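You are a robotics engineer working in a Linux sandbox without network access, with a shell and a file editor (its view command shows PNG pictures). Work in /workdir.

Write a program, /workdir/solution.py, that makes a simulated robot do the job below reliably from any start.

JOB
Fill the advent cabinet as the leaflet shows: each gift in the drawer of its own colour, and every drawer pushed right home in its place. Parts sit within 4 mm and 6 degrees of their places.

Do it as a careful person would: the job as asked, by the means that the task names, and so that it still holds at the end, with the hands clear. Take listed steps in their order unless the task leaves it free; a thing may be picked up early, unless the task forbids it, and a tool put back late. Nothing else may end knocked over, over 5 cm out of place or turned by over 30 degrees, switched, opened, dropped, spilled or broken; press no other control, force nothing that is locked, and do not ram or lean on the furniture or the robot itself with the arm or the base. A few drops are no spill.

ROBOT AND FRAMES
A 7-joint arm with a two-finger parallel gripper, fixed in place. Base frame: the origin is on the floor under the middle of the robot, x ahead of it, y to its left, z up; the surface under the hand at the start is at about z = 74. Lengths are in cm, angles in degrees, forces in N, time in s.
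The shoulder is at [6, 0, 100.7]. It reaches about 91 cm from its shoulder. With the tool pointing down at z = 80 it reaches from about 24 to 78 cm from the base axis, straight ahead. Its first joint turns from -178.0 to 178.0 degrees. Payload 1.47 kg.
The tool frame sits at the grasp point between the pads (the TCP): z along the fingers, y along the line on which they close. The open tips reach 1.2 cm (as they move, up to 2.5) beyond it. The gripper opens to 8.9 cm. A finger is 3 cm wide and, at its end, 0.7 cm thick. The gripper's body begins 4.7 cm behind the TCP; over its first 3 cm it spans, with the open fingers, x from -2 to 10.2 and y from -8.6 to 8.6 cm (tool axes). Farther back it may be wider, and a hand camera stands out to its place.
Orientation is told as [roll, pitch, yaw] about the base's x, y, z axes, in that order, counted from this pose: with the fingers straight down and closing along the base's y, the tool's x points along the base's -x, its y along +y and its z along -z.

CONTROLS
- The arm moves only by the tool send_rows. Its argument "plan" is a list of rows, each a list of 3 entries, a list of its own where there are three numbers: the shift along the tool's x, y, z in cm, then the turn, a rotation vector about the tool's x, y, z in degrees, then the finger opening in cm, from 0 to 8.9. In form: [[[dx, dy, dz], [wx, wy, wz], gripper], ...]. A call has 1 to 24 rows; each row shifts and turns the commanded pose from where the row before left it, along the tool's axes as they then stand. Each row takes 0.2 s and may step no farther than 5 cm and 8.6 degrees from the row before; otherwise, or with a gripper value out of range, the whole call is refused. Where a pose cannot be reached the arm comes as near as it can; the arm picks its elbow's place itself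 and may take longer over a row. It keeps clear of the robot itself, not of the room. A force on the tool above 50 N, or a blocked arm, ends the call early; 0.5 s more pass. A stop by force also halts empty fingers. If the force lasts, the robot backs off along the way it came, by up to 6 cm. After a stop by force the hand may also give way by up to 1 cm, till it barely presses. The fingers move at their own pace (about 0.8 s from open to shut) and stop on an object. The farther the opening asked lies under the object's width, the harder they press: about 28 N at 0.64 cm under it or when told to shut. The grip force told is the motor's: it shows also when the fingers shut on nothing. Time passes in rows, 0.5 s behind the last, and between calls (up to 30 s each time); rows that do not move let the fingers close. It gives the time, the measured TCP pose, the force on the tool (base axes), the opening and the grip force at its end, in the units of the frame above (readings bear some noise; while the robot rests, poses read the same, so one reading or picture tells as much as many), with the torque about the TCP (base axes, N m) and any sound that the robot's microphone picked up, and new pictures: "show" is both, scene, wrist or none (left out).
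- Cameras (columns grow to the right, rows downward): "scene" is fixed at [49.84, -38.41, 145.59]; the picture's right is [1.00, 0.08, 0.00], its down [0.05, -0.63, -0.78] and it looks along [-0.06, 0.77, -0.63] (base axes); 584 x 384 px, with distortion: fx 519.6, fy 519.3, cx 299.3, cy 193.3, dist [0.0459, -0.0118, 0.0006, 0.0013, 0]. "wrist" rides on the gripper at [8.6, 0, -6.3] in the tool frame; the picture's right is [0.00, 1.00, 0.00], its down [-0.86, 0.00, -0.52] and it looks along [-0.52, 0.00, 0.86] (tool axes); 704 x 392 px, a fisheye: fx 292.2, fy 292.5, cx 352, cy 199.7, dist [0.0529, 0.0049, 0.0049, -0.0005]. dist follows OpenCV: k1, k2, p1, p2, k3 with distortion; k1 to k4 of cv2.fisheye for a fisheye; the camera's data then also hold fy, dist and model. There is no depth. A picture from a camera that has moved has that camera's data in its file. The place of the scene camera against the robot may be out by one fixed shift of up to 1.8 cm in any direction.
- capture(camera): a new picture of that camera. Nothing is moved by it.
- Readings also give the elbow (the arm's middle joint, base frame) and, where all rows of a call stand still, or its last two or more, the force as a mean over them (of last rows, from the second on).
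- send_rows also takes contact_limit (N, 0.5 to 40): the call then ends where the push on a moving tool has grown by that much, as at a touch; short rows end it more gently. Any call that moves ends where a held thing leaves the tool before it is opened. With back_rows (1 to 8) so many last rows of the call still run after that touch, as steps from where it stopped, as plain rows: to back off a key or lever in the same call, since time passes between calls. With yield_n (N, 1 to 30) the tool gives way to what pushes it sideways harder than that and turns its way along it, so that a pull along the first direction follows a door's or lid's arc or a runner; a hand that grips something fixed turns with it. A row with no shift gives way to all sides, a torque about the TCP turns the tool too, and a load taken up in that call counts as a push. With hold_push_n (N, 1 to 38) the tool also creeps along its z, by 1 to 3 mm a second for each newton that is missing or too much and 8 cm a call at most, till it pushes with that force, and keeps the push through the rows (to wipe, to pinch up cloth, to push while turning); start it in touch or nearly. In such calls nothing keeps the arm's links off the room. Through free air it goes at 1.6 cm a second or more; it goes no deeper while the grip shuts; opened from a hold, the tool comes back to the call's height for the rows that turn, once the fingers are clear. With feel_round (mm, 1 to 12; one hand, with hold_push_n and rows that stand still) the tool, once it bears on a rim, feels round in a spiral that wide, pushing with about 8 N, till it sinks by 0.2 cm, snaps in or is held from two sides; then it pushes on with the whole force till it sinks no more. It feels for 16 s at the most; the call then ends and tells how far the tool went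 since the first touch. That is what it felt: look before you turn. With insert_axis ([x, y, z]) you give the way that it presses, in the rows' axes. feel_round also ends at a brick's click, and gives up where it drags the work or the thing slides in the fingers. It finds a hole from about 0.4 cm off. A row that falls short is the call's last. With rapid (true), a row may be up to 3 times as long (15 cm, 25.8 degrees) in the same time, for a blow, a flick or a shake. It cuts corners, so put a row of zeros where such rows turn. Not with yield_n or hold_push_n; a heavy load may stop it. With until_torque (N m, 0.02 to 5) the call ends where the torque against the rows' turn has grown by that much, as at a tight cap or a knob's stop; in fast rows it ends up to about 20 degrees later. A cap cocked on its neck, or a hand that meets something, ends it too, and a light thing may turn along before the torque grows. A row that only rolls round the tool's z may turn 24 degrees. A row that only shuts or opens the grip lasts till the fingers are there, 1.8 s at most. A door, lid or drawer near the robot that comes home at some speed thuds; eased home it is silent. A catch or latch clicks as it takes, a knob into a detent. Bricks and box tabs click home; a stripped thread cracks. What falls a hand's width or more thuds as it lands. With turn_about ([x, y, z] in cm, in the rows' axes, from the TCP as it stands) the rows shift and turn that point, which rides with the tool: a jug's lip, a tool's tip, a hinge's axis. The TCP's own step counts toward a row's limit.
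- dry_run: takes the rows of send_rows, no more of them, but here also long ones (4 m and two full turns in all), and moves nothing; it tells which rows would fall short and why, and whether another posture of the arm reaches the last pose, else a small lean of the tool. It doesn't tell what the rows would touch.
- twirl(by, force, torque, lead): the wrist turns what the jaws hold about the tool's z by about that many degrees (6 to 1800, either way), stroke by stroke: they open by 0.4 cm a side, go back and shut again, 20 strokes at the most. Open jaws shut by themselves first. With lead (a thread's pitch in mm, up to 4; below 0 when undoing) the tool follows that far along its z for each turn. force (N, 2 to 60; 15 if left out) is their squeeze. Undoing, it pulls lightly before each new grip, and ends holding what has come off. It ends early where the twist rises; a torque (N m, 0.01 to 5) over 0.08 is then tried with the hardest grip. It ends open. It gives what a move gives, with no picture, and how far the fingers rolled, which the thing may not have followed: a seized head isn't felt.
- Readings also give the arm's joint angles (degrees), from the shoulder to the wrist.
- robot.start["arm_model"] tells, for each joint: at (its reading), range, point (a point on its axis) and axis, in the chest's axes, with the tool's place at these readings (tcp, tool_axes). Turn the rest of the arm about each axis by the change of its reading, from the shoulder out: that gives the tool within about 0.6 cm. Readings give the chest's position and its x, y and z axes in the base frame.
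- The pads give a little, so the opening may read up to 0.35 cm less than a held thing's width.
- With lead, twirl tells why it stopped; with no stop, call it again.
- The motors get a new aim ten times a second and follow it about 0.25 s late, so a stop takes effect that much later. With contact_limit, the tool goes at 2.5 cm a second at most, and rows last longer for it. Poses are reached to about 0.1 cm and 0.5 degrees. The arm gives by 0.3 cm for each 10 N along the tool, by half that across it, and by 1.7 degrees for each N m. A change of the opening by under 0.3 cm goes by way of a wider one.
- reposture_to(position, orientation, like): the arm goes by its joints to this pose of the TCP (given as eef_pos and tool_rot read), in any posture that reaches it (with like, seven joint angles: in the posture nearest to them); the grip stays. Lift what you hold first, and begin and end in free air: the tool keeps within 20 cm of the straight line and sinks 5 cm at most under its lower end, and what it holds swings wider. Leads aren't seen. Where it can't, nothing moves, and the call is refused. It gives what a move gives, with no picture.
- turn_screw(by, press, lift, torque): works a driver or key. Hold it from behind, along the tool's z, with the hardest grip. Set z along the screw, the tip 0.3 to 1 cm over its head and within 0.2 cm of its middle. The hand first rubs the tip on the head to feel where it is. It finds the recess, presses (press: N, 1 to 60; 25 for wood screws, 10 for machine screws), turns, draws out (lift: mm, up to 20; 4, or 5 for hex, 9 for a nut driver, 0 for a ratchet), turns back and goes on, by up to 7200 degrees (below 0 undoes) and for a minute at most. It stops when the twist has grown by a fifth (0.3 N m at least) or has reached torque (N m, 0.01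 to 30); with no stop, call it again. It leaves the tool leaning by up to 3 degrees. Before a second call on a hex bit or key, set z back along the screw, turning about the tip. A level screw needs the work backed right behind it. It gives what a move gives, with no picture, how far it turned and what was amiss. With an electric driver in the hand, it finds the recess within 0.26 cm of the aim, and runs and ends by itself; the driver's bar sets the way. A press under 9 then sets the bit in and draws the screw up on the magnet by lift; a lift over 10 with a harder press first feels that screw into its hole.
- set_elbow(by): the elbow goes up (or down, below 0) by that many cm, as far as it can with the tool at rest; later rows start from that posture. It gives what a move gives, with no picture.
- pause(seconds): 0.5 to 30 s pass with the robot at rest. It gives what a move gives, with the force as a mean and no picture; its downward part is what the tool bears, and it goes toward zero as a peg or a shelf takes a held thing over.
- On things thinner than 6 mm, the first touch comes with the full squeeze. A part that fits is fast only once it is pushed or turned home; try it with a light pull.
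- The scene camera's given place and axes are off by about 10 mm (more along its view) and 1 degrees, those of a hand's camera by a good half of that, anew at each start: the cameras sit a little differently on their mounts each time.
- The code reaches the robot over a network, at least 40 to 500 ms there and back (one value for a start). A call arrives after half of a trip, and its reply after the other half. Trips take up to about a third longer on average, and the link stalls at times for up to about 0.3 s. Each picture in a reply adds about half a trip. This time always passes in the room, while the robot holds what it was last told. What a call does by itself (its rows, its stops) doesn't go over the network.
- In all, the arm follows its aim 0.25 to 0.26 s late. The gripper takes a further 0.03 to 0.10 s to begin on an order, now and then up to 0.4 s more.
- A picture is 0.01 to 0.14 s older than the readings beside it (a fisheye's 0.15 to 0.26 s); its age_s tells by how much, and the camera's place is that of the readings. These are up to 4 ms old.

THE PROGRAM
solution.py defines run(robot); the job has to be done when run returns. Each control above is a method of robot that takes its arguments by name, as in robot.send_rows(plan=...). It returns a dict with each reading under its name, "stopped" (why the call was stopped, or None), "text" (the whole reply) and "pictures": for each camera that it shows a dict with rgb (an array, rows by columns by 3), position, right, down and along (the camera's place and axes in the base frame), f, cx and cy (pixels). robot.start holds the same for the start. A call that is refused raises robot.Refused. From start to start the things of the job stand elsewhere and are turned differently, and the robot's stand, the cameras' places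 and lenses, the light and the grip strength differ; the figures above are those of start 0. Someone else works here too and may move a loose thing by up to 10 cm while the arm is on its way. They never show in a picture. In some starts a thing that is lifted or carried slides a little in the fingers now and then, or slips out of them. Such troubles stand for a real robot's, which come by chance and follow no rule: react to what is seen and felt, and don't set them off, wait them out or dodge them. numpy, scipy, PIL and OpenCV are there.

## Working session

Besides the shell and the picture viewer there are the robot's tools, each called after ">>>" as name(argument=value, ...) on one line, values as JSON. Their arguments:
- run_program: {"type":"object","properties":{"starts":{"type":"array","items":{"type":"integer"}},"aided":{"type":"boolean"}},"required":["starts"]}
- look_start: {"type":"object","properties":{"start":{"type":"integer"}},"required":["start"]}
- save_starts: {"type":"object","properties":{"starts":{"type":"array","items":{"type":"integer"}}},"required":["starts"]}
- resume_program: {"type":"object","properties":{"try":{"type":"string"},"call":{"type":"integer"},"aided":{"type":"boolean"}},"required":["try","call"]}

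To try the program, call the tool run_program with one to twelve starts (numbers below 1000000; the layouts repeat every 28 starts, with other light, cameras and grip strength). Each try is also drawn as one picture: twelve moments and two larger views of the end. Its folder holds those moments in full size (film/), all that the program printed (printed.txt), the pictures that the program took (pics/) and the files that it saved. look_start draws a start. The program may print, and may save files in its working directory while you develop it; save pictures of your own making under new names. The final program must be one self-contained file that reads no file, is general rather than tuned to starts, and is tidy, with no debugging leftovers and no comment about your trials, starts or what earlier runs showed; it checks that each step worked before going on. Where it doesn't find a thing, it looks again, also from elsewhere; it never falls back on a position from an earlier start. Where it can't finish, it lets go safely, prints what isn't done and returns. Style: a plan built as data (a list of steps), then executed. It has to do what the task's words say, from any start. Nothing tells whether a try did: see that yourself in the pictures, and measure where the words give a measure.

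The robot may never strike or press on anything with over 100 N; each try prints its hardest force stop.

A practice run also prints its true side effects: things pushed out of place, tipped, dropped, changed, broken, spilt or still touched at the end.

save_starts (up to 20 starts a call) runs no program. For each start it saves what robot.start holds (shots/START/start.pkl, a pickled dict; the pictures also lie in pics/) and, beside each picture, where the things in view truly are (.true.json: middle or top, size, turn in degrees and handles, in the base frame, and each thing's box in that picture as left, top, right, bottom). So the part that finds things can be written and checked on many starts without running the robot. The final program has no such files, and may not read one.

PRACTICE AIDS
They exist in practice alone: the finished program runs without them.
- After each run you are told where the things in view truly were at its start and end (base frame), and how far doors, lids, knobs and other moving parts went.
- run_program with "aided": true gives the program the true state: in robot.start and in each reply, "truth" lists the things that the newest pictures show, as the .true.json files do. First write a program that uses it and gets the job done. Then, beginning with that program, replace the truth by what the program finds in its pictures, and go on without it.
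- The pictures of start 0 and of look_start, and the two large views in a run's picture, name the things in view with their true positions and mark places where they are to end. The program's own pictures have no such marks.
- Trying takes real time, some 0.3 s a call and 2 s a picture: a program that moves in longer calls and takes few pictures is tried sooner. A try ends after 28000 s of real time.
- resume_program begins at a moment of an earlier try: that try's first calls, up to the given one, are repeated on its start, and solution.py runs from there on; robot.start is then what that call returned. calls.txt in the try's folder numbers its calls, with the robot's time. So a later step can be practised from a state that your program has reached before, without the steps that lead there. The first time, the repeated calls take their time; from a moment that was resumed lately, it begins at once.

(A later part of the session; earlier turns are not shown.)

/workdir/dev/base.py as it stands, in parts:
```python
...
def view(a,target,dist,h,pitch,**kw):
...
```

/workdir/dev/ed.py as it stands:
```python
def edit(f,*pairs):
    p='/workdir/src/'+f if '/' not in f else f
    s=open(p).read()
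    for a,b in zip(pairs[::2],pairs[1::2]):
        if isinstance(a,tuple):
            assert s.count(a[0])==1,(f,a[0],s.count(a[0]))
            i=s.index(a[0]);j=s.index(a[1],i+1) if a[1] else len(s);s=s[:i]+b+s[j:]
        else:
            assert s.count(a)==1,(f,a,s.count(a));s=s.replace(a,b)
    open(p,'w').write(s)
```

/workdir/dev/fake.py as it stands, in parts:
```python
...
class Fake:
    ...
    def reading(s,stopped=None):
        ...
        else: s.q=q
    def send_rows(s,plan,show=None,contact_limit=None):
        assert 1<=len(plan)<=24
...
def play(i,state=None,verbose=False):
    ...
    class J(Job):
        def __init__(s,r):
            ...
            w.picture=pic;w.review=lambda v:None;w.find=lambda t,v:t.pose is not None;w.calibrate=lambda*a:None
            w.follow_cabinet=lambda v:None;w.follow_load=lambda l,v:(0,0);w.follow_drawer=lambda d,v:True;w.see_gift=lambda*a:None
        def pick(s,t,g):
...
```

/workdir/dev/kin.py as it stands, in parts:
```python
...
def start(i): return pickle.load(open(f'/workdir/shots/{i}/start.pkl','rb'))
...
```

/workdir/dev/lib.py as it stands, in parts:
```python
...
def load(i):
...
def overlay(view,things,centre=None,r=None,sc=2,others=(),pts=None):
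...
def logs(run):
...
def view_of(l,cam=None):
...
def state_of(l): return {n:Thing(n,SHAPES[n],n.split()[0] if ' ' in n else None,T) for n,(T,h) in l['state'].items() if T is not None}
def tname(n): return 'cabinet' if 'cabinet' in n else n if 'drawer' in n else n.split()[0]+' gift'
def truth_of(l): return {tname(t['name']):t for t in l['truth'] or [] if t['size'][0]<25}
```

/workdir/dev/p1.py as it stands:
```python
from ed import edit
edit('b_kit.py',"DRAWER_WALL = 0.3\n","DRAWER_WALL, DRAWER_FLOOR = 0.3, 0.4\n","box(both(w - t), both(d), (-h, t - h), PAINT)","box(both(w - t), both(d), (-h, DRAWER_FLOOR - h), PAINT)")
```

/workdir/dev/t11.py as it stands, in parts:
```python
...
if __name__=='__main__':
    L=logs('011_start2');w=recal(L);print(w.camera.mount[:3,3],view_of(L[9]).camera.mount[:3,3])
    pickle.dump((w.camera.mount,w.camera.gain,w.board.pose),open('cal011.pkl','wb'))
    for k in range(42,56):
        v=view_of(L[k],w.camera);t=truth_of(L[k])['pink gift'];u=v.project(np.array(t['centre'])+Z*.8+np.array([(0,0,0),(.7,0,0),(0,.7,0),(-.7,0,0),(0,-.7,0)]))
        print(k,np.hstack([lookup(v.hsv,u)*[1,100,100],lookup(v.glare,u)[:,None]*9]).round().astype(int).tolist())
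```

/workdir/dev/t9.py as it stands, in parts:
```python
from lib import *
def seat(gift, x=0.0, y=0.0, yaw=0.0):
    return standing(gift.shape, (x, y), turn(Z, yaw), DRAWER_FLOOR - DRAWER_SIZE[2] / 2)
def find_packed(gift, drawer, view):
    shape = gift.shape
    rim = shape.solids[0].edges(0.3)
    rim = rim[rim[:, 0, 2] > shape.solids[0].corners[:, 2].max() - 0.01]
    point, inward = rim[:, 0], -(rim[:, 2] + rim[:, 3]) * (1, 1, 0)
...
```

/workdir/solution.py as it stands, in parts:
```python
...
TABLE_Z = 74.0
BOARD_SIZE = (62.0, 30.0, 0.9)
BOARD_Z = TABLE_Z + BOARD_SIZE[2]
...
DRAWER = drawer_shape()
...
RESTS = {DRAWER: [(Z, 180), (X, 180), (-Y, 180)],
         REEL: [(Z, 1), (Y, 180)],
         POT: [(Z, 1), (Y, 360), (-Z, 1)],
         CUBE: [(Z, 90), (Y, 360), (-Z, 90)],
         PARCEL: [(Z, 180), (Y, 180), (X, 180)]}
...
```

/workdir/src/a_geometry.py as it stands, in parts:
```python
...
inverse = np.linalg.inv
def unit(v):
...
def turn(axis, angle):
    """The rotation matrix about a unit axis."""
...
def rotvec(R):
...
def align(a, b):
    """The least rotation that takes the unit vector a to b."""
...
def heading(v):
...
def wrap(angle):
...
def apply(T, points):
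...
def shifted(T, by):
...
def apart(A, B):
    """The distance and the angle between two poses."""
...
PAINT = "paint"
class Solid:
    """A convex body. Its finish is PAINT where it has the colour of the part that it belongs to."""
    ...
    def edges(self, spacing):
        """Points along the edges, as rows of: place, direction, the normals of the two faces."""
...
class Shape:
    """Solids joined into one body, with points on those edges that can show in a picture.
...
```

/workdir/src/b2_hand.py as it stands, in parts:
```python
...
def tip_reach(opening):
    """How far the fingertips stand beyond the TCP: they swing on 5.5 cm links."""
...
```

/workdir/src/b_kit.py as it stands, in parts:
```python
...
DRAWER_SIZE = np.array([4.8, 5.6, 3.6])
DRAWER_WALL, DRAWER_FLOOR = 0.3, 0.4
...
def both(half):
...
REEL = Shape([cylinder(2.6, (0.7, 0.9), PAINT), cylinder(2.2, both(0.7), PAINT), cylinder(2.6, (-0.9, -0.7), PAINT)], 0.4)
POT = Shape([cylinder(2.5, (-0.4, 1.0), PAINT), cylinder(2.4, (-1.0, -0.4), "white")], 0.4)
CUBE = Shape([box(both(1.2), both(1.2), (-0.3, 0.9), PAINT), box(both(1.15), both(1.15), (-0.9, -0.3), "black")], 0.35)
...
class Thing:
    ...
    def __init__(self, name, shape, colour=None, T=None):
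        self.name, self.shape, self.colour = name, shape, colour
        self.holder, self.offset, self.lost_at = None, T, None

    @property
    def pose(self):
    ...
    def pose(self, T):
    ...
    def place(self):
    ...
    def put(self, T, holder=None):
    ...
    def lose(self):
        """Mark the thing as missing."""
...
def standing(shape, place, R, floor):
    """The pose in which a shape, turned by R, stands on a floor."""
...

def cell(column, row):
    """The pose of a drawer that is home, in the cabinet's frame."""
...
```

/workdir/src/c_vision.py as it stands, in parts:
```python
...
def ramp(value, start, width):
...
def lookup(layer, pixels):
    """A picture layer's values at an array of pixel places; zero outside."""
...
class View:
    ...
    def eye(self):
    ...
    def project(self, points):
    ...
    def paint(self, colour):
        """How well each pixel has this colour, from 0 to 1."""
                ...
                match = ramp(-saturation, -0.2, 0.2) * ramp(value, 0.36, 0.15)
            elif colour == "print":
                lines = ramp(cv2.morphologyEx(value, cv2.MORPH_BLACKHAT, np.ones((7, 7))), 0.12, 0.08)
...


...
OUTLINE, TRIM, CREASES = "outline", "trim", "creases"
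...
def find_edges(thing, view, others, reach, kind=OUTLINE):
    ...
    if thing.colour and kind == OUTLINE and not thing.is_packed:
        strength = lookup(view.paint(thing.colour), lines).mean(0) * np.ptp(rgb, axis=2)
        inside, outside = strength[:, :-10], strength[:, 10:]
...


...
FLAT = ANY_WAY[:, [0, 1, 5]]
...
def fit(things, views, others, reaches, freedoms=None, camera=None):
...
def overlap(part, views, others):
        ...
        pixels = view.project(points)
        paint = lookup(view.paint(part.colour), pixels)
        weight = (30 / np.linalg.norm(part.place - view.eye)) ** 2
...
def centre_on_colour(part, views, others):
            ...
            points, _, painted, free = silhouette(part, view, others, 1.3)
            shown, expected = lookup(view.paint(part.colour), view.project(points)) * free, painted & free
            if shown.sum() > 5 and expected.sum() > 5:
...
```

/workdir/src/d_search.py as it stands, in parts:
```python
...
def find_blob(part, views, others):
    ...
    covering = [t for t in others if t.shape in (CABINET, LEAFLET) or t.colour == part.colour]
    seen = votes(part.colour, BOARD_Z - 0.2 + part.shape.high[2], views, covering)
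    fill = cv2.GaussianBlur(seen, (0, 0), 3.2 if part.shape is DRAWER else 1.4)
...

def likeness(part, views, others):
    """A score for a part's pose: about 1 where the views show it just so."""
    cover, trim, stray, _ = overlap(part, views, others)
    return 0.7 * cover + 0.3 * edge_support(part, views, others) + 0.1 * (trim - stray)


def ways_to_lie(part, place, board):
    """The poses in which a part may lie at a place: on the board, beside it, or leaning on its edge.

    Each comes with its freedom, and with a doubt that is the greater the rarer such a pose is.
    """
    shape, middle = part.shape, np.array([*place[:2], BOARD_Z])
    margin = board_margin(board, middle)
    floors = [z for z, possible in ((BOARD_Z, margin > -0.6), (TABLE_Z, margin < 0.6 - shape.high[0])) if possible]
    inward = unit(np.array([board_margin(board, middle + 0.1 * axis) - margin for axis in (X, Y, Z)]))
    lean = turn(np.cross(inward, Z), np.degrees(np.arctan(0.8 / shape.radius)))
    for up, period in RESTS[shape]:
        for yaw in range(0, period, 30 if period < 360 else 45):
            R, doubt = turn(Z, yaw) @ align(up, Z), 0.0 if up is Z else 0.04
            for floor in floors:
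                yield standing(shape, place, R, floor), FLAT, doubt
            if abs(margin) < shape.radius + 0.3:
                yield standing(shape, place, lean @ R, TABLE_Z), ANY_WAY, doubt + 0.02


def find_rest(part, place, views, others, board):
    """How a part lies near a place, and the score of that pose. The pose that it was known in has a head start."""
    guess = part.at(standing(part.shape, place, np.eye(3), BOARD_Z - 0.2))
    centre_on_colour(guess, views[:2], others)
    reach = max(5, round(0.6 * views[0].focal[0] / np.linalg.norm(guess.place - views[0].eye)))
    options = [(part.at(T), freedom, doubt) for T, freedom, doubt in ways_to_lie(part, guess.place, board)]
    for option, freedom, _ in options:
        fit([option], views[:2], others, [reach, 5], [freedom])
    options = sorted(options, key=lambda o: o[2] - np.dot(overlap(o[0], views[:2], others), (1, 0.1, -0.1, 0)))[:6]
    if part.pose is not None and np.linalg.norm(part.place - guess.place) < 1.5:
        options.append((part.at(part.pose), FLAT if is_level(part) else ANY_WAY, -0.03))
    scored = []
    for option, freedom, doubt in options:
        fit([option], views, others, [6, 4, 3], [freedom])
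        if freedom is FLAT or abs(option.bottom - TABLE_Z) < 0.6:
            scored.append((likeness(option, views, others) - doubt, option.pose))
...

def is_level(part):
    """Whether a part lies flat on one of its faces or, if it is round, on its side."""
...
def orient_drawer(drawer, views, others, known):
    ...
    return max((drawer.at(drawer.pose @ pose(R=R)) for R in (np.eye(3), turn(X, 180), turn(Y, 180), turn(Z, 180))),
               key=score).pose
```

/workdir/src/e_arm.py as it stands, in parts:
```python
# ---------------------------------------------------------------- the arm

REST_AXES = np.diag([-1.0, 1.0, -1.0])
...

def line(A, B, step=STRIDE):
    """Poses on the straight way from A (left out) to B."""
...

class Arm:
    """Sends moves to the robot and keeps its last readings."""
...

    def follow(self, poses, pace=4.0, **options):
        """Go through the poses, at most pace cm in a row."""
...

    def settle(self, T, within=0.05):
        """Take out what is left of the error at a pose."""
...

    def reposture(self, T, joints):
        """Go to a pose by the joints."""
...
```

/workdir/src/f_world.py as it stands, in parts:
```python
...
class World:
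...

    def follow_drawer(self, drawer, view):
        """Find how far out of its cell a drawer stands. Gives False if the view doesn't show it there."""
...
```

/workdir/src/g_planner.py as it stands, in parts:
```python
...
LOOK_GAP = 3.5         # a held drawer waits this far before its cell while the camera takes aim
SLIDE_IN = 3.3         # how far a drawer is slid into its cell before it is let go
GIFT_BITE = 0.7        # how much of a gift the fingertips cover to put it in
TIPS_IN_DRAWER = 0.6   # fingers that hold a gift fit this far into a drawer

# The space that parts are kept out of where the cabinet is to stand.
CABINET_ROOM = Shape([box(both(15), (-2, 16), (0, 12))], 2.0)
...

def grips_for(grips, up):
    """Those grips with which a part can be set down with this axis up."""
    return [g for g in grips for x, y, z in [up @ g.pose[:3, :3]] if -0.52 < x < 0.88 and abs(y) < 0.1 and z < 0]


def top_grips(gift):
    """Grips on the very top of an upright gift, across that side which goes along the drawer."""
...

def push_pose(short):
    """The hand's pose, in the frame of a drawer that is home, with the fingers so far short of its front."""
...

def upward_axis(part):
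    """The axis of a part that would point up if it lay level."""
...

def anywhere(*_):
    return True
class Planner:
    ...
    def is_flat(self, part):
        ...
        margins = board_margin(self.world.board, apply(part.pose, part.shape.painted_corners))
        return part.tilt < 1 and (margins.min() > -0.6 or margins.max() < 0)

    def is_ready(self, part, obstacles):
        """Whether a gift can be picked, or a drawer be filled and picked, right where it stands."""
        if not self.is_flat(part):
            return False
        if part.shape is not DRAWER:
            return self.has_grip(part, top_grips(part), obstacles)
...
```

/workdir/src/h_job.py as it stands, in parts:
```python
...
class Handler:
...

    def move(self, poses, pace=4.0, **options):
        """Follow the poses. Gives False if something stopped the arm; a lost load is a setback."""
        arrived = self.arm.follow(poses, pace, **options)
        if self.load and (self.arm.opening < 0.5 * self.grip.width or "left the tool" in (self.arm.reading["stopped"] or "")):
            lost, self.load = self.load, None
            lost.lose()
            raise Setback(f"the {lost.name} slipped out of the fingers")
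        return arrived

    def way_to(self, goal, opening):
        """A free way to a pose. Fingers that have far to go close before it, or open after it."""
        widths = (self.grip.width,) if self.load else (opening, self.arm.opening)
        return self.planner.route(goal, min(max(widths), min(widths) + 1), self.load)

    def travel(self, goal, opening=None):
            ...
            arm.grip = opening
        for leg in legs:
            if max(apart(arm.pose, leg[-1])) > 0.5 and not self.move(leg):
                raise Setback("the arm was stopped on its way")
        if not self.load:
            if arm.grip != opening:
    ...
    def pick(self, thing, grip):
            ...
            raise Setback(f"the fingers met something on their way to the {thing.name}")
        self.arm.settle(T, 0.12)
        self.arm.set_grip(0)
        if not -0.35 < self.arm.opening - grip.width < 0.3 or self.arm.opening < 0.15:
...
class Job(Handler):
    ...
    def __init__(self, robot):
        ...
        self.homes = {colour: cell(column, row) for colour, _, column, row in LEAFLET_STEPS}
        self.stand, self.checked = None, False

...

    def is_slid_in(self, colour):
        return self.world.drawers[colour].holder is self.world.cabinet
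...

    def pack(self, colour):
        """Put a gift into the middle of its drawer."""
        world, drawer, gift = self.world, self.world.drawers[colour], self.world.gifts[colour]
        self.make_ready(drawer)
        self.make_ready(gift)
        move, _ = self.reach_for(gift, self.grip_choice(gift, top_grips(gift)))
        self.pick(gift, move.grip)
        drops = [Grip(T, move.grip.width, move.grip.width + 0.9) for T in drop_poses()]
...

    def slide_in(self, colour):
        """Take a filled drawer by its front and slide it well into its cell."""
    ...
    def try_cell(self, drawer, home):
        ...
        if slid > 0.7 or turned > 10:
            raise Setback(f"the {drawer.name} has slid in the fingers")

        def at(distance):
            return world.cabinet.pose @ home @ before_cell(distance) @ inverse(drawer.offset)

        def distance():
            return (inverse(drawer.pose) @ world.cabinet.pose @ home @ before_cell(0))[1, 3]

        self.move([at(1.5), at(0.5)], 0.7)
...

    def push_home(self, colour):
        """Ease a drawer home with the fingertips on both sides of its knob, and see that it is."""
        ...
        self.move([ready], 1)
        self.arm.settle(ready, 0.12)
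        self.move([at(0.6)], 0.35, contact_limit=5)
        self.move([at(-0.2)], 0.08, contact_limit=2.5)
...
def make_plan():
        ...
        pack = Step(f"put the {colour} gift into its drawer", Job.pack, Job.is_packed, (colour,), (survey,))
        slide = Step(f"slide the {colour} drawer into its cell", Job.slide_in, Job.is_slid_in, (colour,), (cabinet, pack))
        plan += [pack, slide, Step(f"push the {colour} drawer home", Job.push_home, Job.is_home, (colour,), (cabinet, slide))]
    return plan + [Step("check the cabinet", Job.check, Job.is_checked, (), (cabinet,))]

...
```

View /tmp/v.png

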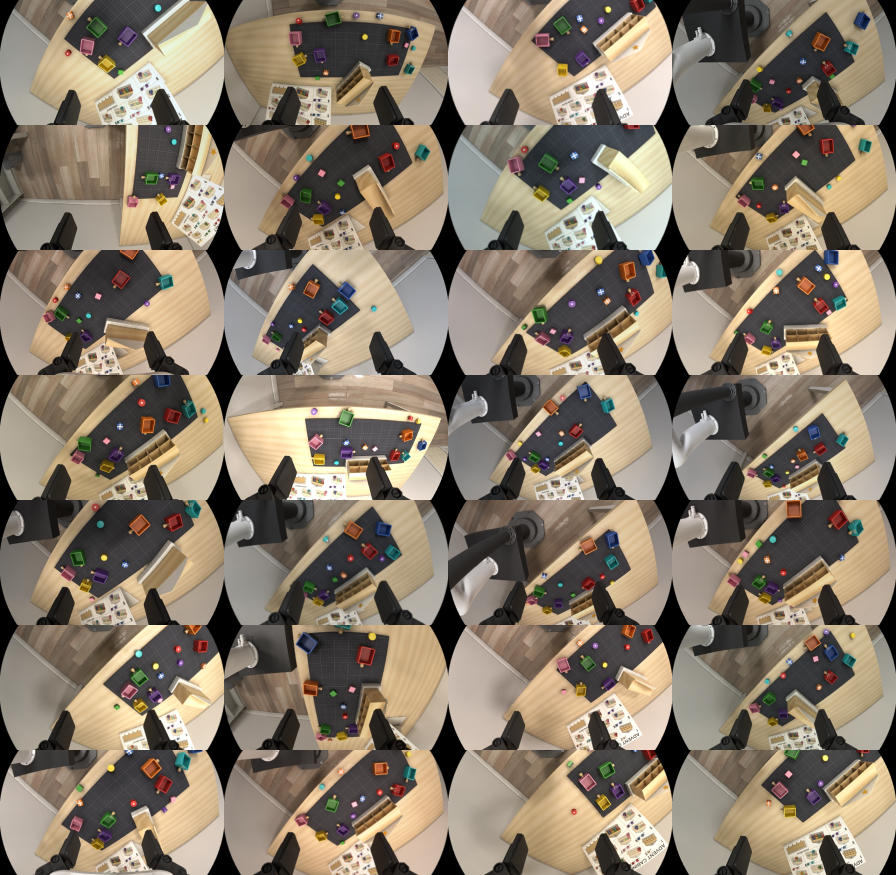

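```bash
cd /workdir/dev && python - <<'E'
from ed import *
edit('b_kit.py',
'''        self.name, self.shape, self.colour = name, shape, colour
''','''        self.name, self.shape, self.colour = name, shape, colour
        self.paint = "glossy pink" if (colour, shape) == ("pink", CUBE) else colour
''',
'''def cell(column, row):''','''def seat(gift, x=0.0, y=0.0, yaw=0.0):
    """The pose of a gift that stands in a drawer, in the drawer's frame."""
    return standing(gift.shape, (x, y), turn(Z, yaw), DRAWER_FLOOR - DRAWER_SIZE[2] / 2)


def cell(column, row):''')
edit('c_vision.py',
'''            elif colour == "print":''','''            elif colour == "glossy pink":
                # A flat top of this pale paint may shine white between its pink edges.
                near = cv2.dilate(cv2.erode(self.paint("pink"), np.ones((3, 3))), np.ones((51, 51)))
                shine = ramp(value, 0.85, 0.06) * ramp(-saturation, np.where(abs(wrap(hue + 20)) < 40, -0.2, -0.07), 0.04)
                match = np.maximum(self.paint("pink"), near * shine).astype(np.float32)
            elif colour == "print":''',
"view.paint(thing.colour), lines","view.paint(thing.paint), lines",
"paint = lookup(view.paint(part.colour), pixels)","paint = lookup(view.paint(part.paint), pixels)",
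"lookup(view.paint(part.colour), view.project(points))","lookup(view.paint(part.paint), view.project(points))")
edit('d_search.py',"votes(part.colour,","votes(part.paint,",
'''# ---------------------------------------------------------------- the arm
''' if False else '''               key=score).pose
''','''               key=score).pose


def find_seat(gift, drawer, view):
    """Where a view from above shows a gift's top, brighter than the drawer's floor, and how well: up to 1."""
    shape, top = gift.shape, gift.shape.solids[0]
    rim = np.array([edge for edge in top.edges(0.3) if edge[0, 2] > top.corners[:, 2].max() - 0.01])
    inward = -(rim[:, 2] + rim[:, 3]) * (1, 1, 0)
    bevel = 0.0 if shape is REEL else 0.12
    rings = rim[:, 0] + np.multiply.outer(bevel + np.array([-0.08, 0.12, 0.32]), inward)
    sides = np.array([inward @ side > 0.6 for side in (X, Y, -X, -Y)]).T
    light = np.log(cv2.GaussianBlur(view.rgb.mean(2), (0, 0), 0.6) + 0.02)

    def best(xs, ys, yaws):
        places, found = np.array(list(itertools.product(xs, ys, [0]))), []
        for yaw in [0] if shape in (REEL, POT) else yaws:
            points = apply(drawer.pose, apply(seat(gift, yaw=yaw), rings)[:, None] + places[:, None])
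            outer, middle, inner = lookup(light, view.project(points))
            contrast = np.tanh((2 * middle - outer - inner) / 0.15) @ sides / sides.sum(0)
            score = (contrast.mean(1) + contrast.min(1)) / 2
            found.append((score.max(), *places[score.argmax(), :2], yaw))
        return max(found)

    room = DRAWER_SIZE[:2] / 2 - DRAWER_WALL - shape.high[:2] + 0.1
    _, x, y, yaw = best(np.arange(*both(room[0]), 0.1), np.arange(*both(room[1]), 0.1), range(-42, 46, 6))
    near = np.linspace(-1, 1, 9)
    score, x, y, yaw = best(x + 0.12 * near, y + 0.12 * near, yaw + 4 * near)
    return seat(gift, x, y, yaw), score
''')
E
cat > t12.py <<'E'
from lib import *
L=logs('011_start2');w=World(None);w.camera.mount,w.camera.gain,w.board.pose=pickle.load(open('cal011.pkl','rb'))
g=w.gifts['pink'];ims=[]
for ks in ([42],[42,43],[44],[45],[45,46],[47],[48],[48,49],[50],[51],[51,52],[53],[54],[55]):
    V=[view_of(L[k],w.camera) for k in ks];t=truth_of(L[ks[0]])['pink gift'];g.pose=None
    for n,s in state_of(L[ks[0]]).items():
        if n not in('pink gift','board'): {x.name:x for x in w.things}[n].put(s.pose)
    r=w.find(g,V)
    print(ks,r,r and (g.place-t['centre'],round(g.tilt),t['tilt'],round(heading(g.pose[:3,0])-t['yaw']+45)%90-45,np.array(overlap(g,V,w.besides(g)))))
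    ims.append(overlay(V[-1],[g] if r else [],t['centre'],40,2))
cv2.imwrite('/tmp/v.png',np.vstack([np.hstack(ims[k:k+7]) for k in range(0,len(ims),7)]))
E
OMP_NUM_THREADS=1 python t12.py 2>&1 | head -20
```

```text
[42] True (array([-0.56, -0.49, -0.48]), 84, 26, -1, array([ 0.9 , -0.44,  0.  ,  1.  ]))
[42, 43] True (array([-0.21, -0.14, -0.46]), 27, 26, -3, array([ 0.89, -0.07,  0.04,  2.  ]))
[44] True (array([-0.18, -0.12, -0.4 ]), 0, 26, -2, array([ 0.82, -0.14,  0.22,  1.  ]))
[45] True (array([-0.08, -0.09, -0.4 ]), 0, 26, 2, array([0.9, 0. , 0. , 1. ]))
[45, 46] True (array([-0.17, -0.  , -0.4 ]), 0, 26, 1, array([ 0.83, -0.3 ,  0.  ,  2.  ]))
[47] True (array([-0.1 , -0.17, -0.4 ]), 0, 25, 0, array([ 0.83, -0.1 ,  0.13,  1.  ]))
[48] True (array([-0.33,  0.12, -0.4 ]), 0, 25, 6, array([ 0.83, -0.38,  0.  ,  1.  ]))
[48, 49] True (array([-0.13,  0.14, -0.3 ]), 22, 25, 2, array([ 0.86, -0.43,  0.06,  2.  ]))
[50] True (array([-0.05, -0.1 , -0.4 ]), 0, 25, 2, array([ 0.81, -0.07,  0.  ,  1.  ]))
[51] True (array([-0.06, -0.18, -0.4 ]), 0, 25, -1, array([0.89, 0.  , 0.  , 1.  ]))
[51, 52] True (array([-0.06, -0.09, -0.4 ]), 0, 25, 0, array([0.86, 0.  , 0.  , 1.55]))
[53] True (array([-0.13, -0.07,  0.  ]), 0, 0, 0, array([ 0.86, -0.13,  0.46,  1.  ]))
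[54] True (array([-0.06, -0.06,  0.  ]), 0, 0, 0, array([0.7, 0. , 0. , 1. ]))
[55] True (array([-0.02, -0.11,  0.  ]), 0, 0, 0, array([0.9 , 0.11, 0.18, 1.  ]))
```

View /tmp/v.png

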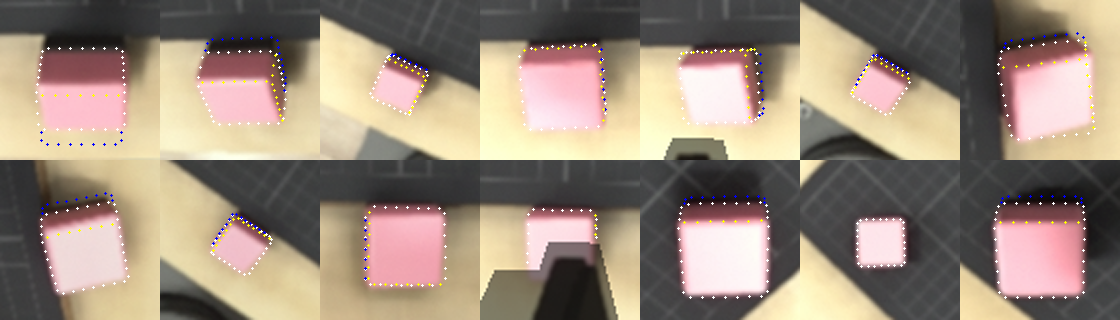

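```bash
cd /workdir/dev && cat > t13.py <<'E'
from t11 import *
# survey accuracy over the 12 recorded layouts
tot=0
for i in eval(sys.argv[1]):
    cam,V,truth,tags=load(i);t0=time.process_time()
    V=V[:7];w=World(None);w.camera=cam;P=Planner(None,w)
    w.find(w.board,V);w.calibrate([w.board],V,[10,7,4,3])
    for t in w.missing(): w.find(t,V)
    level=[d for d in w.drawers.values() if d.pose is not None and P.is_flat(d)]
    w.calibrate([w.board,*level],V,[4,3,3])
    T={tname(t['name']):t for t in (truth.values() if isinstance(truth,dict) else truth)};out=[]
    for p in w.parts:
        t=T.get(p.name)
        if t is None: continue
        if p.pose is None: out.append(p.name+' MISSING');continue
        e=apply(p.pose,-Y*.9*(p.shape is DRAWER))-t['centre'];tt=t.get('tilt') or 0
        if tt>1 or p.tilt>1 or np.linalg.norm(e)>.45: out.append('%s %d/%d %s'%(p.name,round(p.tilt),tt,e.round(1)))
    print(i,'%.0fs'%(time.process_time()-t0),'; '.join(out),flush=True)
E
(OMP_NUM_THREADS=1 python t13.py 'SS[:6]' > /tmp/a.txt 2>&1 & OMP_NUM_THREADS=1 python t13.py 'SS[6:]' > /tmp/b.txt 2>&1; wait); cat /tmp/a.txt /tmp/b.txt | head -30
```

```text
0 46s blue drawer 13/12 [-0.1  0.2  0. ]; teal drawer 12/10 [-0.   0.1  0. ]
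1 39s green drawer 14/14 [0.  0.  0.1]; red gift 28/27 [ 0. -0.  0.]
3 41s teal drawer 16/14 [-0.1  0.1  0. ]; yellow gift 33/30 [-0.   0.1  0.1]; teal gift 90/91 [-0.  -0.   0.1]
4 42s pink drawer 17/17 [-0.1 -0.  -0.1]; green gift 29/28 [-0.1 -0.  -0.1]
5 41s blue drawer 8/9 [ 0.  0. -0.]
6 42s pink drawer 15/13 [-0.   0.1  0.2]; teal gift 25/29 [-0.1  0.   0.1]; orange gift 25/23 [0.  0.1 0.1]
7 44s 
8 39s pink drawer 16/14 [-0.  0. -0.]; orange gift 25/20 [ 0.  -0.1 -0. ]
9 44s blue drawer 13/12 [ 0.1  0.1 -0.1]; orange gift 27/27 [0.2 0.1 0.5]
10 40s green drawer 12/11 [0. 0. 0.]; blue drawer 17/16 [-0.   0.   0.1]; green gift 90/90 [ 0.1  0.  -0. ]; yellow gift 34/30 [0.  0.  0.1]
11 42s blue drawer 8/8 [-0.1  0.1  0.1]; red gift 34/34 [ 0.   0.  -0.1]; green gift 9/0 [ 0.  -0.2 -0.1]
12 43s green gift 32/26 [ 0.1 -0.   0. ]; orange gift 88/90 [0.  0.1 0.2]
```

```bash
cd /workdir/dev && cp -r ../src /tmp/src_bak1 && python - <<'E'
from ed import *
edit('d_search.py',
("def likeness","def is_level"),'''def likeness(part, views, others):
    """A score for a part's pose: about 1 where the views show it just so."""
    cover, trim, stray, _ = overlap(part, views, others)
    shown = np.concatenate([edges_shown(part, views, others, kind) for kind in (OUTLINE, CREASES)])
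    return 0.7 * cover + 0.3 * shown.sum() / (len(shown) + 5) + 0.1 * (trim - stray)


def upward_axis(part):
    """The axis of a part that would point up if it lay level."""
    up = part.pose[2, :3]
    if part.shape in (REEL, POT) and abs(up[2]) < 0.7:
        return unit(up * (1, 1, 0))
    return np.eye(3)[np.abs(up).argmax()] * np.sign(up[np.abs(up).argmax()])


def lean_on(board, part):
    """Stand a part on the table where it is, tipped outward just enough to clear the board's edge."""
    margin = board_margin(board, part.place)
    inward = unit(np.array([board_margin(board, part.place + 0.1 * axis) - margin for axis in (X, Y, Z)]))
    R = align(part.pose[:3, :3] @ upward_axis(part), Z) @ part.pose[:3, :3]
    # Seen along the edge, corners are complex numbers; a line through the edge must pass under all of them.
    corners = part.shape.corners @ R.T @ (inward + 1j * Z) * np.exp(1j * np.radians(np.arange(42)))[:, None]
    corners += margin - 1j * (corners.imag.min(1, keepdims=True) + BOARD_SIZE[2])
    gaps = np.multiply.outer(np.exp(-1j * np.radians(np.arange(0, 91, 2))), corners).imag.min(2).max(0)
    angle = np.flatnonzero(gaps < -0.03).max(initial=-1) + 1
    part.pose = standing(part.shape, part.place, turn(np.cross(inward, Z), angle) @ R, TABLE_Z)


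Guess = namedtuple("Guess", "part leans doubt")


def ways_to_lie(part, place, board):
    """The poses in which a part may lie at a place: on the board, beside it, or leaning on its edge.

    Each comes with a doubt that is the greater the rarer such a pose is.
    """
    shape, margin = part.shape, board_margin(board, np.array([*place[:2], BOARD_Z]))
    floors = [z for z, possible in ((BOARD_Z, margin > -0.6), (TABLE_Z, margin < 0.6 - shape.high[0])) if possible]
    for up, period in RESTS[shape]:
        for yaw in range(0, period, 30 if period < 360 else 45):
            R, doubt = turn(Z, yaw) @ align(up, Z), 0.0 if up is Z else 0.04
            for floor in floors:
                yield Guess(part.at(standing(shape, place, R, floor)), False, doubt)
            if -shape.radius - 0.3 < margin < 0.8:
                yield Guess(part.at(standing(shape, place, R, TABLE_Z)), True, doubt + 0.01)


def find_rest(part, place, views, others, board):
    """How a part lies near a place, and the score of that pose. The pose that it was known in has a head start."""
    def refine(guess, some_views, reaches):
        for reach in reaches:
            if guess.leans:
                lean_on(board, guess.part)
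            fit([guess.part], some_views, others, [reach], [FLAT])

    first = part.at(standing(part.shape, place, np.eye(3), BOARD_Z - 0.2))
    centre_on_colour(first, views[:2], others)
    guesses = list(ways_to_lie(part, first.place, board))
    for guess in guesses:
        refine(guess, views[:2], [max(5, round(0.6 * views[0].focal[0] / np.linalg.norm(first.place - views[0].eye))), 5])
    guesses = sorted(guesses, key=lambda g: g.doubt - np.dot(overlap(g.part, views[:2], others), (1, 0.1, -0.1, 0)))[:6]
    if part.pose is not None and np.linalg.norm(part.place - first.place) < 1.5:
        guesses.append(Guess(part.at(part.pose), not is_level(part), -0.03))
    for guess in guesses:
        refine(guess, views, [6, 4, 3])
    return max(((likeness(g.part, views, others) - g.doubt, g.part.pose) for g in guesses), key=lambda o: o[0])


''')
edit('g_planner.py',("def upward_axis","def anywhere"),"")
E
OMP_NUM_THREADS=1 python t12.py 2>&1 | head -20
(OMP_NUM_THREADS=1 python t13.py 'SS[:6]' > /tmp/a.txt 2>&1 & OMP_NUM_THREADS=1 python t13.py 'SS[6:]' > /tmp/b.txt 2>&1; wait); cat /tmp/a.txt /tmp/b.txt | head -30
```

```text
[42] True (array([-0.41, -0.36, -0.1 ]), 90, 26, -3, array([ 0.91, -0.45,  0.01,  1.  ]))
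[42, 43] True (array([-0.03, -0.12, -0.02]), 22, 26, -1, array([ 0.81, -0.09,  0.05,  2.  ]))
[44] True (array([-0.16, -0.1 , -0.4 ]), 0, 26, -3, array([ 0.84, -0.14,  0.22,  1.  ]))
[45] True (array([-0.09, -0.09, -0.4 ]), 0, 26, 2, array([0.9, 0. , 0. , 1. ]))
[45, 46] True (array([-0.17, -0.  , -0.4 ]), 0, 26, 1, array([ 0.83, -0.3 ,  0.  ,  2.  ]))
[47] True (array([-0.1 , -0.17, -0.4 ]), 0, 25, 0, array([ 0.83, -0.1 ,  0.13,  1.  ]))
[48] True (array([-0.33,  0.12, -0.4 ]), 0, 25, 6, array([ 0.83, -0.38,  0.  ,  1.  ]))
[48, 49] True (array([-0.01, -0.  , -0.01]), 23, 25, 1, array([ 0.81, -0.42,  0.07,  2.  ]))
[50] True (array([-0.05, -0.1 , -0.4 ]), 0, 25, 2, array([ 0.81, -0.07,  0.  ,  1.  ]))
[51] True (array([-0.07, -0.18, -0.4 ]), 0, 25, -2, array([0.89, 0.  , 0.  , 1.  ]))
[51, 52] True (array([-0.06, -0.09, -0.4 ]), 0, 25, 0, array([0.86, 0.  , 0.  , 1.55]))
[53] True (array([-0.13, -0.07,  0.  ]), 0, 0, 0, array([ 0.86, -0.13,  0.46,  1.  ]))
[54] True (array([-0.06, -0.06,  0.  ]), 0, 0, 0, array([0.7, 0. , 0. , 1. ]))
[55] True (array([-0.02, -0.11,  0.  ]), 0, 0, 0, array([0.9 , 0.11, 0.18, 1.  ]))
0 41s blue drawer 12/12 [-0.1  0.2  0. ]; teal drawer 10/10 [-0.   0.1 -0. ]
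1 38s green drawer 14/14 [ 0.  0. -0.]; red gift 26/27 [ 0. -0. -0.]
3 38s teal drawer 14/14 [-0.   0.1 -0. ]; yellow gift 27/30 [-0.   0.1  0. ]; teal gift 90/91 [-0.  -0.   0.1]
4 47s pink drawer 16/17 [-0.1 -0.1  0.1]; green gift 26/28 [-0.  0.  0.]
5 48s blue drawer 9/9 [ 0. -0.  0.]
6 48s pink drawer 13/13 [-0.   0.1  0. ]; teal gift 26/29 [-0.  0.  0.]; orange gift 23/23 [ 0.1  0.  -0. ]
7 38s 
8 40s pink drawer 14/14 [-0.  0. -0.]; orange gift 20/20 [ 0.  -0.1  0. ]
9 41s blue drawer 12/12 [0.1 0.1 0. ]; orange gift 25/27 [ 0.1 -0.1 -0. ]
10 45s green drawer 11/11 [ 0.  0. -0.]; blue drawer 16/16 [-0. -0. -0.]; green gift 90/90 [ 0.1  0.  -0. ]; yellow gift 27/30 [-0.  0.  0.]
11 49s blue drawer 8/8 [-0.1  0.1 -0. ]; red gift 32/34 [ 0.  0. -0.]
12 49s green gift 18/26 [0.1 0.  0. ]; orange gift 90/90 [0.  0.  0.1]
```

```bash
cd /workdir/dev && cat > t14.py <<'E'
from t11 import *
import lib
L=logs('011_start2');w=World(None);w.camera.mount,w.camera.gain,w.board.pose=pickle.load(open('cal011.pkl','rb'))
if len(sys.argv)>1:
    a,z=eval(sys.argv[1]);S=Shape([Solid([(x*h,y*h,zz) for x in(-1,1) for y in(-1,1) for h,zz in((1.2,-.3),(a,z))],PAINT),CUBE.solids[1]],.35);CUBE.__dict__.update(S.__dict__)
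g=w.gifts['pink'];ol=lib.likeness;sc=[]
def lk(p,V,o):
    r=ol(p,V,o);sc.append((round(p.tilt),round(float(r),2)));return r
lib.likeness=lk
for ks in (range(7),[42,43],[45,46],[48,49],[51,52],[53],[55]):
    V=[view_of(L[k],w.camera) for k in ks];t=truth_of(L[max(42,ks[0])])['pink gift'];g.pose=None;sc.clear()
    for n,s in state_of(L[max(7,ks[0])]).items():
        if n not in('pink gift','board'): {x.name:x for x in w.things}[n].put(s.pose)
    r=w.find(g,V)
    print(ks,r and (g.place-t['centre'],round(g.tilt),t['tilt']),sorted(set(sc),key=lambda s:-s[1]))
E
OMP_NUM_THREADS=1 python t14.py 2>&1 | head -20;OMP_NUM_THREADS=1 python t14.py '1.13,.86' 2>&1 | head -20
```

```text
range(0, 7) (array([-0.09, -0.08, -0.4 ]), 0, 26) [(0, 0.65), (0, 0.64), (23, 0.64), (22, 0.62), (21, 0.61), (0, 0.6)]
[42, 43] (array([-0.03, -0.12, -0.02]), 22, 26) [(22, 0.71), (22, 0.7), (90, 0.64), (0, 0.62)]
[45, 46] (array([-0.17, -0.  , -0.4 ]), 0, 26) [(0, 0.72), (0, 0.71), (22, 0.66), (23, 0.65), (21, 0.63)]
[48, 49] (array([-0.01, -0.  , -0.01]), 23, 25) [(23, 0.67), (0, 0.65), (0, 0.64), (94, 0.6)]
[51, 52] (array([-0.06, -0.09, -0.4 ]), 0, 25) [(0, 0.77), (0, 0.76), (0, 0.73), (90, 0.38)]
[53] (array([-0.13, -0.07,  0.  ]), 0, 0) [(0, 0.72), (90, 0.49), (90, 0.45), (90, 0.44)]
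[55] (array([-0.02, -0.11,  0.  ]), 0, 0) [(0, 0.84), (90, 0.53), (90, 0.5), (90, 0.48)]
range(0, 7) (array([-0.01, -0.04, -0.01]), 23, 26) [(23, 0.66), (22, 0.65), (0, 0.64), (21, 0.63), (0, 0.63), (0, 0.6)]
[42, 43] (array([-0.15, -0.13, -0.4 ]), 0, 26) [(0, 0.67), (0, 0.65), (0, 0.64), (90, 0.61)]
[45, 46] (array([-0.17,  0.  , -0.4 ]), 0, 26) [(0, 0.7), (23, 0.7), (22, 0.69), (0, 0.69), (23, 0.69)]
[48, 49] (array([-0.23,  0.21, -0.4 ]), 0, 25) [(0, 0.67), (0, 0.66), (0, 0.6), (96, 0.53)]
[51, 52] (array([ 0.03, -0.06, -0.4 ]), 0, 25) [(0, 0.71), (0, 0.61), (19, 0.53)]
[53] (array([-0.13, -0.05,  0.  ]), 0, 0) [(0, 0.65), (0, 0.64), (90, 0.46), (90, 0.43)]
[55] (array([-0.02, -0.14,  0.  ]), 0, 0) [(0, 0.74), (90, 0.49), (90, 0.48)]
```

```bash
cd /workdir/dev && python - <<'E'
from ed import *
edit('d_search.py',
"True, doubt + 0.01)","True, doubt)",
'''    first = part.at(standing(''','''    def score(guess):
        """A part that seems to lie flat against the board's edge more likely leans on it."""
        margins = board_margin(board, apply(guess.part.pose, part.shape.corners))
        against = guess.part.bottom < BOARD_Z - 0.1 and is_level(guess.part) and margins.max() > -0.2
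        return likeness(guess.part, views, others) - guess.doubt - 0.06 * against

    first = part.at(standing(''',
"max(((likeness(g.part, views, others) - g.doubt, g.part.pose) for g in guesses), key=lambda o: o[0])",
"max(((score(guess), guess.part.pose) for guess in guesses), key=lambda o: o[0])")

edit('e_arm.py',
("def line(A, B","class Arm"),'''def line(A, B, step=STRIDE, swing=8.4):
    """Poses on the straight way from A (left out) to B, at most step cm and swing degrees apart."""
    distance, angle = apart(A, B)
    n = int(max(distance / step, angle / swing)) + 1
    return [between(A, B, k / n) for k in range(1, n + 1)]


''',
("    def follow(self","    def settle"),'''    def follow(self, poses, pace=4.0, swing=8.4, **options):
        """Go through the poses, at most pace cm and swing degrees in a row."""
        rows, now = [], self.pose
        for target in poses:
            for T in line(now, target, pace, swing):
                step = inverse(now) @ T
                rows.append([step[:3, 3].tolist(), rotvec(step[:3, :3]).tolist(), self.grip])
                now = T
        return self.send(rows, **options)

''',
("    def settle","    def reposture"),'''    def settle(self, T, within):
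        """Take out an error that is left at a pose."""
        distance, angle = apart(self.pose, T)
        if distance > within or angle > 8 * within:
            self.follow([T], 0.5)

''')

edit('f_world.py',
'''    def follow_drawer(self''','''    def follow_gift(self, colour, view):
        """Find a gift in its drawer. Gives False if the view doesn't show it there."""
        gift, drawer = self.gifts[colour], self.drawers[colour]
        T, score = find_seat(gift, drawer, view)
        if score > 0.65:
            gift.put(drawer.pose @ T, drawer)
        return score > 0.65

    def follow_drawer(self''')

edit('g_planner.py',
"SLIDE_IN = 3.3 ","SLIDE_IN = 3.6 ",
"TIPS_IN_DRAWER = 0.6   # fingers that hold a gift fit this far into a drawer\n",
"TIPS_IN_DRAWER = 0.6   # fingers that hold a gift fit this far into a drawer\nGIFT_BACK = 0.12       # a gift is put this far behind the middle, since it lags as its drawer is pushed home\n",
'''def push_pose(short):''','''def touch_grips(gift):
    """Shut fingers on the top of a gift that stands in the middle of a drawer, in the drawer's frame."""
    top = seat(gift)[2, 3] + gift.shape.high[2]
    return [Grip(pose(Z * (top + tip_reach(0)), hand(a)), 0, 0) for a in range(0, 360, 90)]


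def push_pose(short):''',
("def grips_for(","def top_grips"),'''def grips_for(grips, up):
    """Those grips with which a part can be set down with this axis up."""
    return [g for g in grips for x, y, z in [up @ g.pose[:3, :3]] if -0.52 < x < 0.88 and abs(y) < 0.1 and z < 0]


''',
"(margins.min() > -0.6 or margins.max() < 0)","(margins.min() > -0.45 * part.shape.radius or margins.max() < -0.2)",
'''        if not self.is_flat(part):
            return False
        if part.shape is not DRAWER:''','''        if not self.is_flat(part):
            return False
        if part.shape is not DRAWER:''')

edit('h_job.py',
("    def move(self, poses","    def way_to"),'''    def move(self, poses, pace=4.0, **options):
        """Follow the poses. Gives False if something stopped the arm; a lost load is a setback."""
        contents = [gift for gift in self.world.gifts.values() if self.load and gift.holder is self.load]
        arrived = self.arm.follow(poses, *((min(pace, 1.6), 2.6) if contents else (pace,)), **options)
        if self.load and (self.arm.opening < 0.5 * self.grip.width or "left the tool" in (self.arm.reading["stopped"] or "")):
            lost, self.load = self.load, None
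            for thing in (*contents, lost):
                thing.lose()
            self.arm.set_grip(self.grip.opening)
            raise Setback(f"the {lost.name} slipped out of the fingers")
        return arrived

''',
'''        for leg in legs:
            if max(apart(arm.pose, leg[-1])) > 0.5 and not self.move(leg):
                raise Setback("the arm was stopped on its way")
''','''        # A leg's last pose comes twice, so that the corner isn't cut.
        starts = [arm.pose] + [leg[-1] for leg in legs]
        way = [T for start, leg in zip(starts, legs) if max(apart(start, leg[-1])) > 0.3 for T in (*leg, leg[-1])]
        if not self.move(way[:-1]):
            raise Setback("the arm was stopped on its way")
''',
"        self.arm.settle(T, 0.12)\n        self.arm.set_grip(0)","        self.arm.settle(T, 0.17)\n        self.arm.set_grip(0)",
"        self.stand, self.checked = None, False","        self.stand, self.centred, self.checked = None, set(), False",
'''    def is_slid_in(self''','''    def is_centred(self, colour):
        return colour in self.centred

    def is_slid_in(self''',
("    def pack(self","    def slide_in"),'''    def look_into(self, colour):
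        """Look straight down into a drawer. Gives whether its gift shows there."""
        drawer = self.world.drawers[colour]
        self.make_ready(drawer)
        _, view = self.reach_for(drawer, self.grip_choice(drawer, front_grips()[:1]))
        return self.world.follow_gift(colour, view)

    def pack(self, colour):
        """Put a gift into the middle of its drawer. One that is missing may lie there already."""
        world, drawer, gift = self.world, self.world.drawers[colour], self.world.gifts[colour]
        self.centred.discard(colour)
        if gift.pose is None and self.look_into(colour):
            return
        self.make_ready(drawer)
        self.make_ready(gift)
        move, _ = self.reach_for(gift, self.grip_choice(gift, top_grips(gift)))
        self.pick(gift, move.grip)
        drops = [Grip(T, move.grip.width, move.grip.width + 0.9) for T in drop_poses()]
        drop, view = self.reach_for(drawer, self.grip_choice(drawer, drops))
        if world.follow_load(gift, view)[0] > 0.33:
            raise Setback(f"the {gift.name} has slid in the fingers")
        T = drawer.pose @ pose(Y * GIFT_BACK) @ drop.grip.pose @ pose(-gift.offset[:3, 3] * (0.7, 1, 0))
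        self.move([above(T), shifted(T, Z * 3)], 2)
        self.arm.settle(shifted(T, Z * 3), 0.15)
        if self.feel_down(T, 3.0) > 0.4:
            self.move([above(T)], 2)
            raise Setback(f"the {gift.name} met the rim of its drawer")
        self.let_go(self.arm.opening + 0.5)
        gift.put(drawer.pose @ seat(gift), drawer)
        self.move([shifted(T, Z), above(T)], 1.5)

    def off_seat(self, colour):
        """How far and by what angle a packed gift is from where it should be."""
        offset = self.world.gifts[colour].offset
        return np.hypot(offset[0, 3], offset[1, 3] - GIFT_BACK), abs(heading(offset[:3, 0]))

    def centre(self, colour):
        """See where a gift has come to rest in its drawer, and draw it to the middle with the shut fingertips."""
        drawer, gift = self.world.drawers[colour], self.world.gifts[colour]
        for _ in range(0 if self.is_slid_in(colour) else 4):
            seen = self.look_into(colour)
            distance, angle = self.off_seat(colour)
            if seen and distance < 0.2 and angle < 3.5:
                self.centred.add(colour)
                return
            grip = next(self.planner.usable_grips(drawer, touch_grips(gift)), None)
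            if grip is None:
                self.relocate(drawer)
                continue
            x, y, yaw = (*gift.offset[:2, 3], np.clip(heading(gift.offset[:3, 0]), -14, 14)) if seen else (0, GIFT_BACK, 0)
            start = pose((x / 2, (y - GIFT_BACK) / 2, 0), turn(Z, yaw / 2))
            end = seat(gift, y=GIFT_BACK) @ inverse(seat(gift, x, y, yaw)) @ start
            start, end = (drawer.pose @ T @ grip.pose for T in (start, end))
            self.travel(above(start, 3), 0)
            height = self.feel_down(shifted(start, -0.6 * Z), 2.5) - 0.6
            if seen and abs(height) < 0.4:
                self.move([shifted(end, Z * height)], 0.12, swing=2, hold_push_n=3)
            self.move([above(self.arm.pose, 2), above(end)], 1.5)
            if height < -0.5:
                gift.lose()
                raise Setback(f"the {gift.name} isn't in its drawer")
            if not seen:
                raise Setback(f"the {gift.name} doesn't show in its drawer")

''',
'''        self.make_ready(drawer)
        self.reach_for(drawer, self.grip_choice(drawer, [grip]))
        self.pick(drawer, grip)
''','''        self.look_into(colour)
        self.pick(drawer, grip)
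''',
'''            raise Setback(f"the {drawer.name} has slid in the fingers")

''','''            raise Setback(f"the {drawer.name} has slid in the fingers")
        if self.is_centred(drawer.colour) and world.follow_gift(drawer.colour, view):
            distance, angle = self.off_seat(drawer.colour)
            if distance > 0.33 or angle > 5.5:
                self.centred.discard(drawer.colour)
                raise Setback(f"the {drawer.colour} gift has slid in its drawer")

''',
("        def distance():","    def push_home"),'''        def depth():
            return -(inverse(drawer.pose) @ world.cabinet.pose @ home @ before_cell(0))[1, 3]

        self.move([at(1.5), at(0.5)], 0.7)
        self.arm.settle(at(0.5), 0.1)
        self.move([at(-0.6)], 0.14, contact_limit=3)
        if depth() < 0.35:
            self.move([at(1), start], 1)
            return False
        for _ in range(4):
            if self.move([at(-SLIDE_IN)], 0.25, contact_limit=3.5) or depth() > SLIDE_IN - 0.15:
                break
        if depth() < SLIDE_IN - 0.6:
            self.move([at(1), start], 0.5)
            return False
        return True

''',
"        self.arm.settle(ready, 0.12)\n","        self.arm.settle(ready, 0.17)\n",
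'''        slide = Step(f"slide''','''        centre = Step(f"centre the {colour} gift", Job.centre, Job.is_centred, (colour,), (pack,))
        slide = Step(f"slide''',
'''        plan += [pack, slide, Step(f"push the {colour} drawer home", Job.push_home, Job.is_home, (colour,), (cabinet, slide))]
''','''        push = Step(f"push the {colour} drawer home", Job.push_home, Job.is_home, (colour,), (cabinet, slide))
        plan += [pack, centre, slide, push]
''',
"    def move(self, poses, pace=4.0, **options):","    def move(self, poses, pace=4.0, swing=8.4, **options):",
"        arrived = self.arm.follow(poses, *((min(pace, 1.6), 2.6) if contents else (pace,)), **options)\n",
"        if contents:\n            pace, swing = min(pace, 1.6), min(swing, 2.6)\n        arrived = self.arm.follow(poses, pace, swing, **options)\n")
edit('/workdir/dev/fake.py',"w.see_gift=lambda*a:None","w.follow_gift=lambda c,v:w.gifts[c].is_packed","show=None,contact_limit=None","show=None,contact_limit=None,hold_push_n=None")
E
OMP_NUM_THREADS=1 python t12.py 2>&1 | head -20; (OMP_NUM_THREADS=1 python fake.py '[2]' 2>&1 | head -30 & OMP_NUM_THREADS=1 python fake.py '[12]' v 2>&1 | head -40 > /tmp/a.txt; wait); cat /tmp/a.txt
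```

```text
[42] True (array([-0.41, -0.36, -0.1 ]), 90, 26, -3, array([ 0.91, -0.45,  0.01,  1.  ]))
[42, 43] True (array([-0.03, -0.12, -0.02]), 22, 26, -1, array([ 0.81, -0.09,  0.05,  2.  ]))
[44] True (array([-0.16, -0.1 , -0.4 ]), 0, 26, -3, array([ 0.84, -0.14,  0.22,  1.  ]))
[45] True (array([-0.15, -0.03, -0.4 ]), 0, 26, -1, array([0.88, 0.  , 0.  , 1.  ]))
[45, 46] True (array([-0.16, -0.01, -0.4 ]), 0, 26, 0, array([ 0.83, -0.3 ,  0.  ,  2.  ]))
[47] True (array([-0.1 , -0.17, -0.4 ]), 0, 25, 0, array([ 0.83, -0.1 ,  0.13,  1.  ]))
[48] True (array([ 0.02,  0.  , -0.01]), 22, 25, 4, array([ 0.81, -0.38,  0.11,  1.  ]))
[48, 49] True (array([-0.01, -0.  , -0.01]), 23, 25, 1, array([ 0.81, -0.42,  0.07,  2.  ]))
[50] True (array([-0.05, -0.1 , -0.4 ]), 0, 25, 2, array([ 0.81, -0.07,  0.  ,  1.  ]))
[51] True (array([-0.07, -0.18, -0.4 ]), 0, 25, -2, array([0.89, 0.  , 0.  , 1.  ]))
[51, 52] True (array([-0.06, -0.09, -0.4 ]), 0, 25, 0, array([0.86, 0.  , 0.  , 1.55]))
[53] True (array([-0.13, -0.07,  0.  ]), 0, 0, 0, array([ 0.86, -0.13,  0.46,  1.  ]))
[54] True (array([-0.06, -0.06,  0.  ]), 0, 0, 0, array([0.7, 0. , 0. , 1. ]))
[55] True (array([-0.02, -0.11,  0.  ]), 0, 0, 0, array([0.9 , 0.11, 0.18, 1.  ]))
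2 The cabinet is filled. | t 859 calls 403 pics 71 rep 1 cpu 47 short 0 [] extra 7 {}
Still running in the background as job /tmp/bash_jobs.1000/69468ee82a94 (pid 4696).
```

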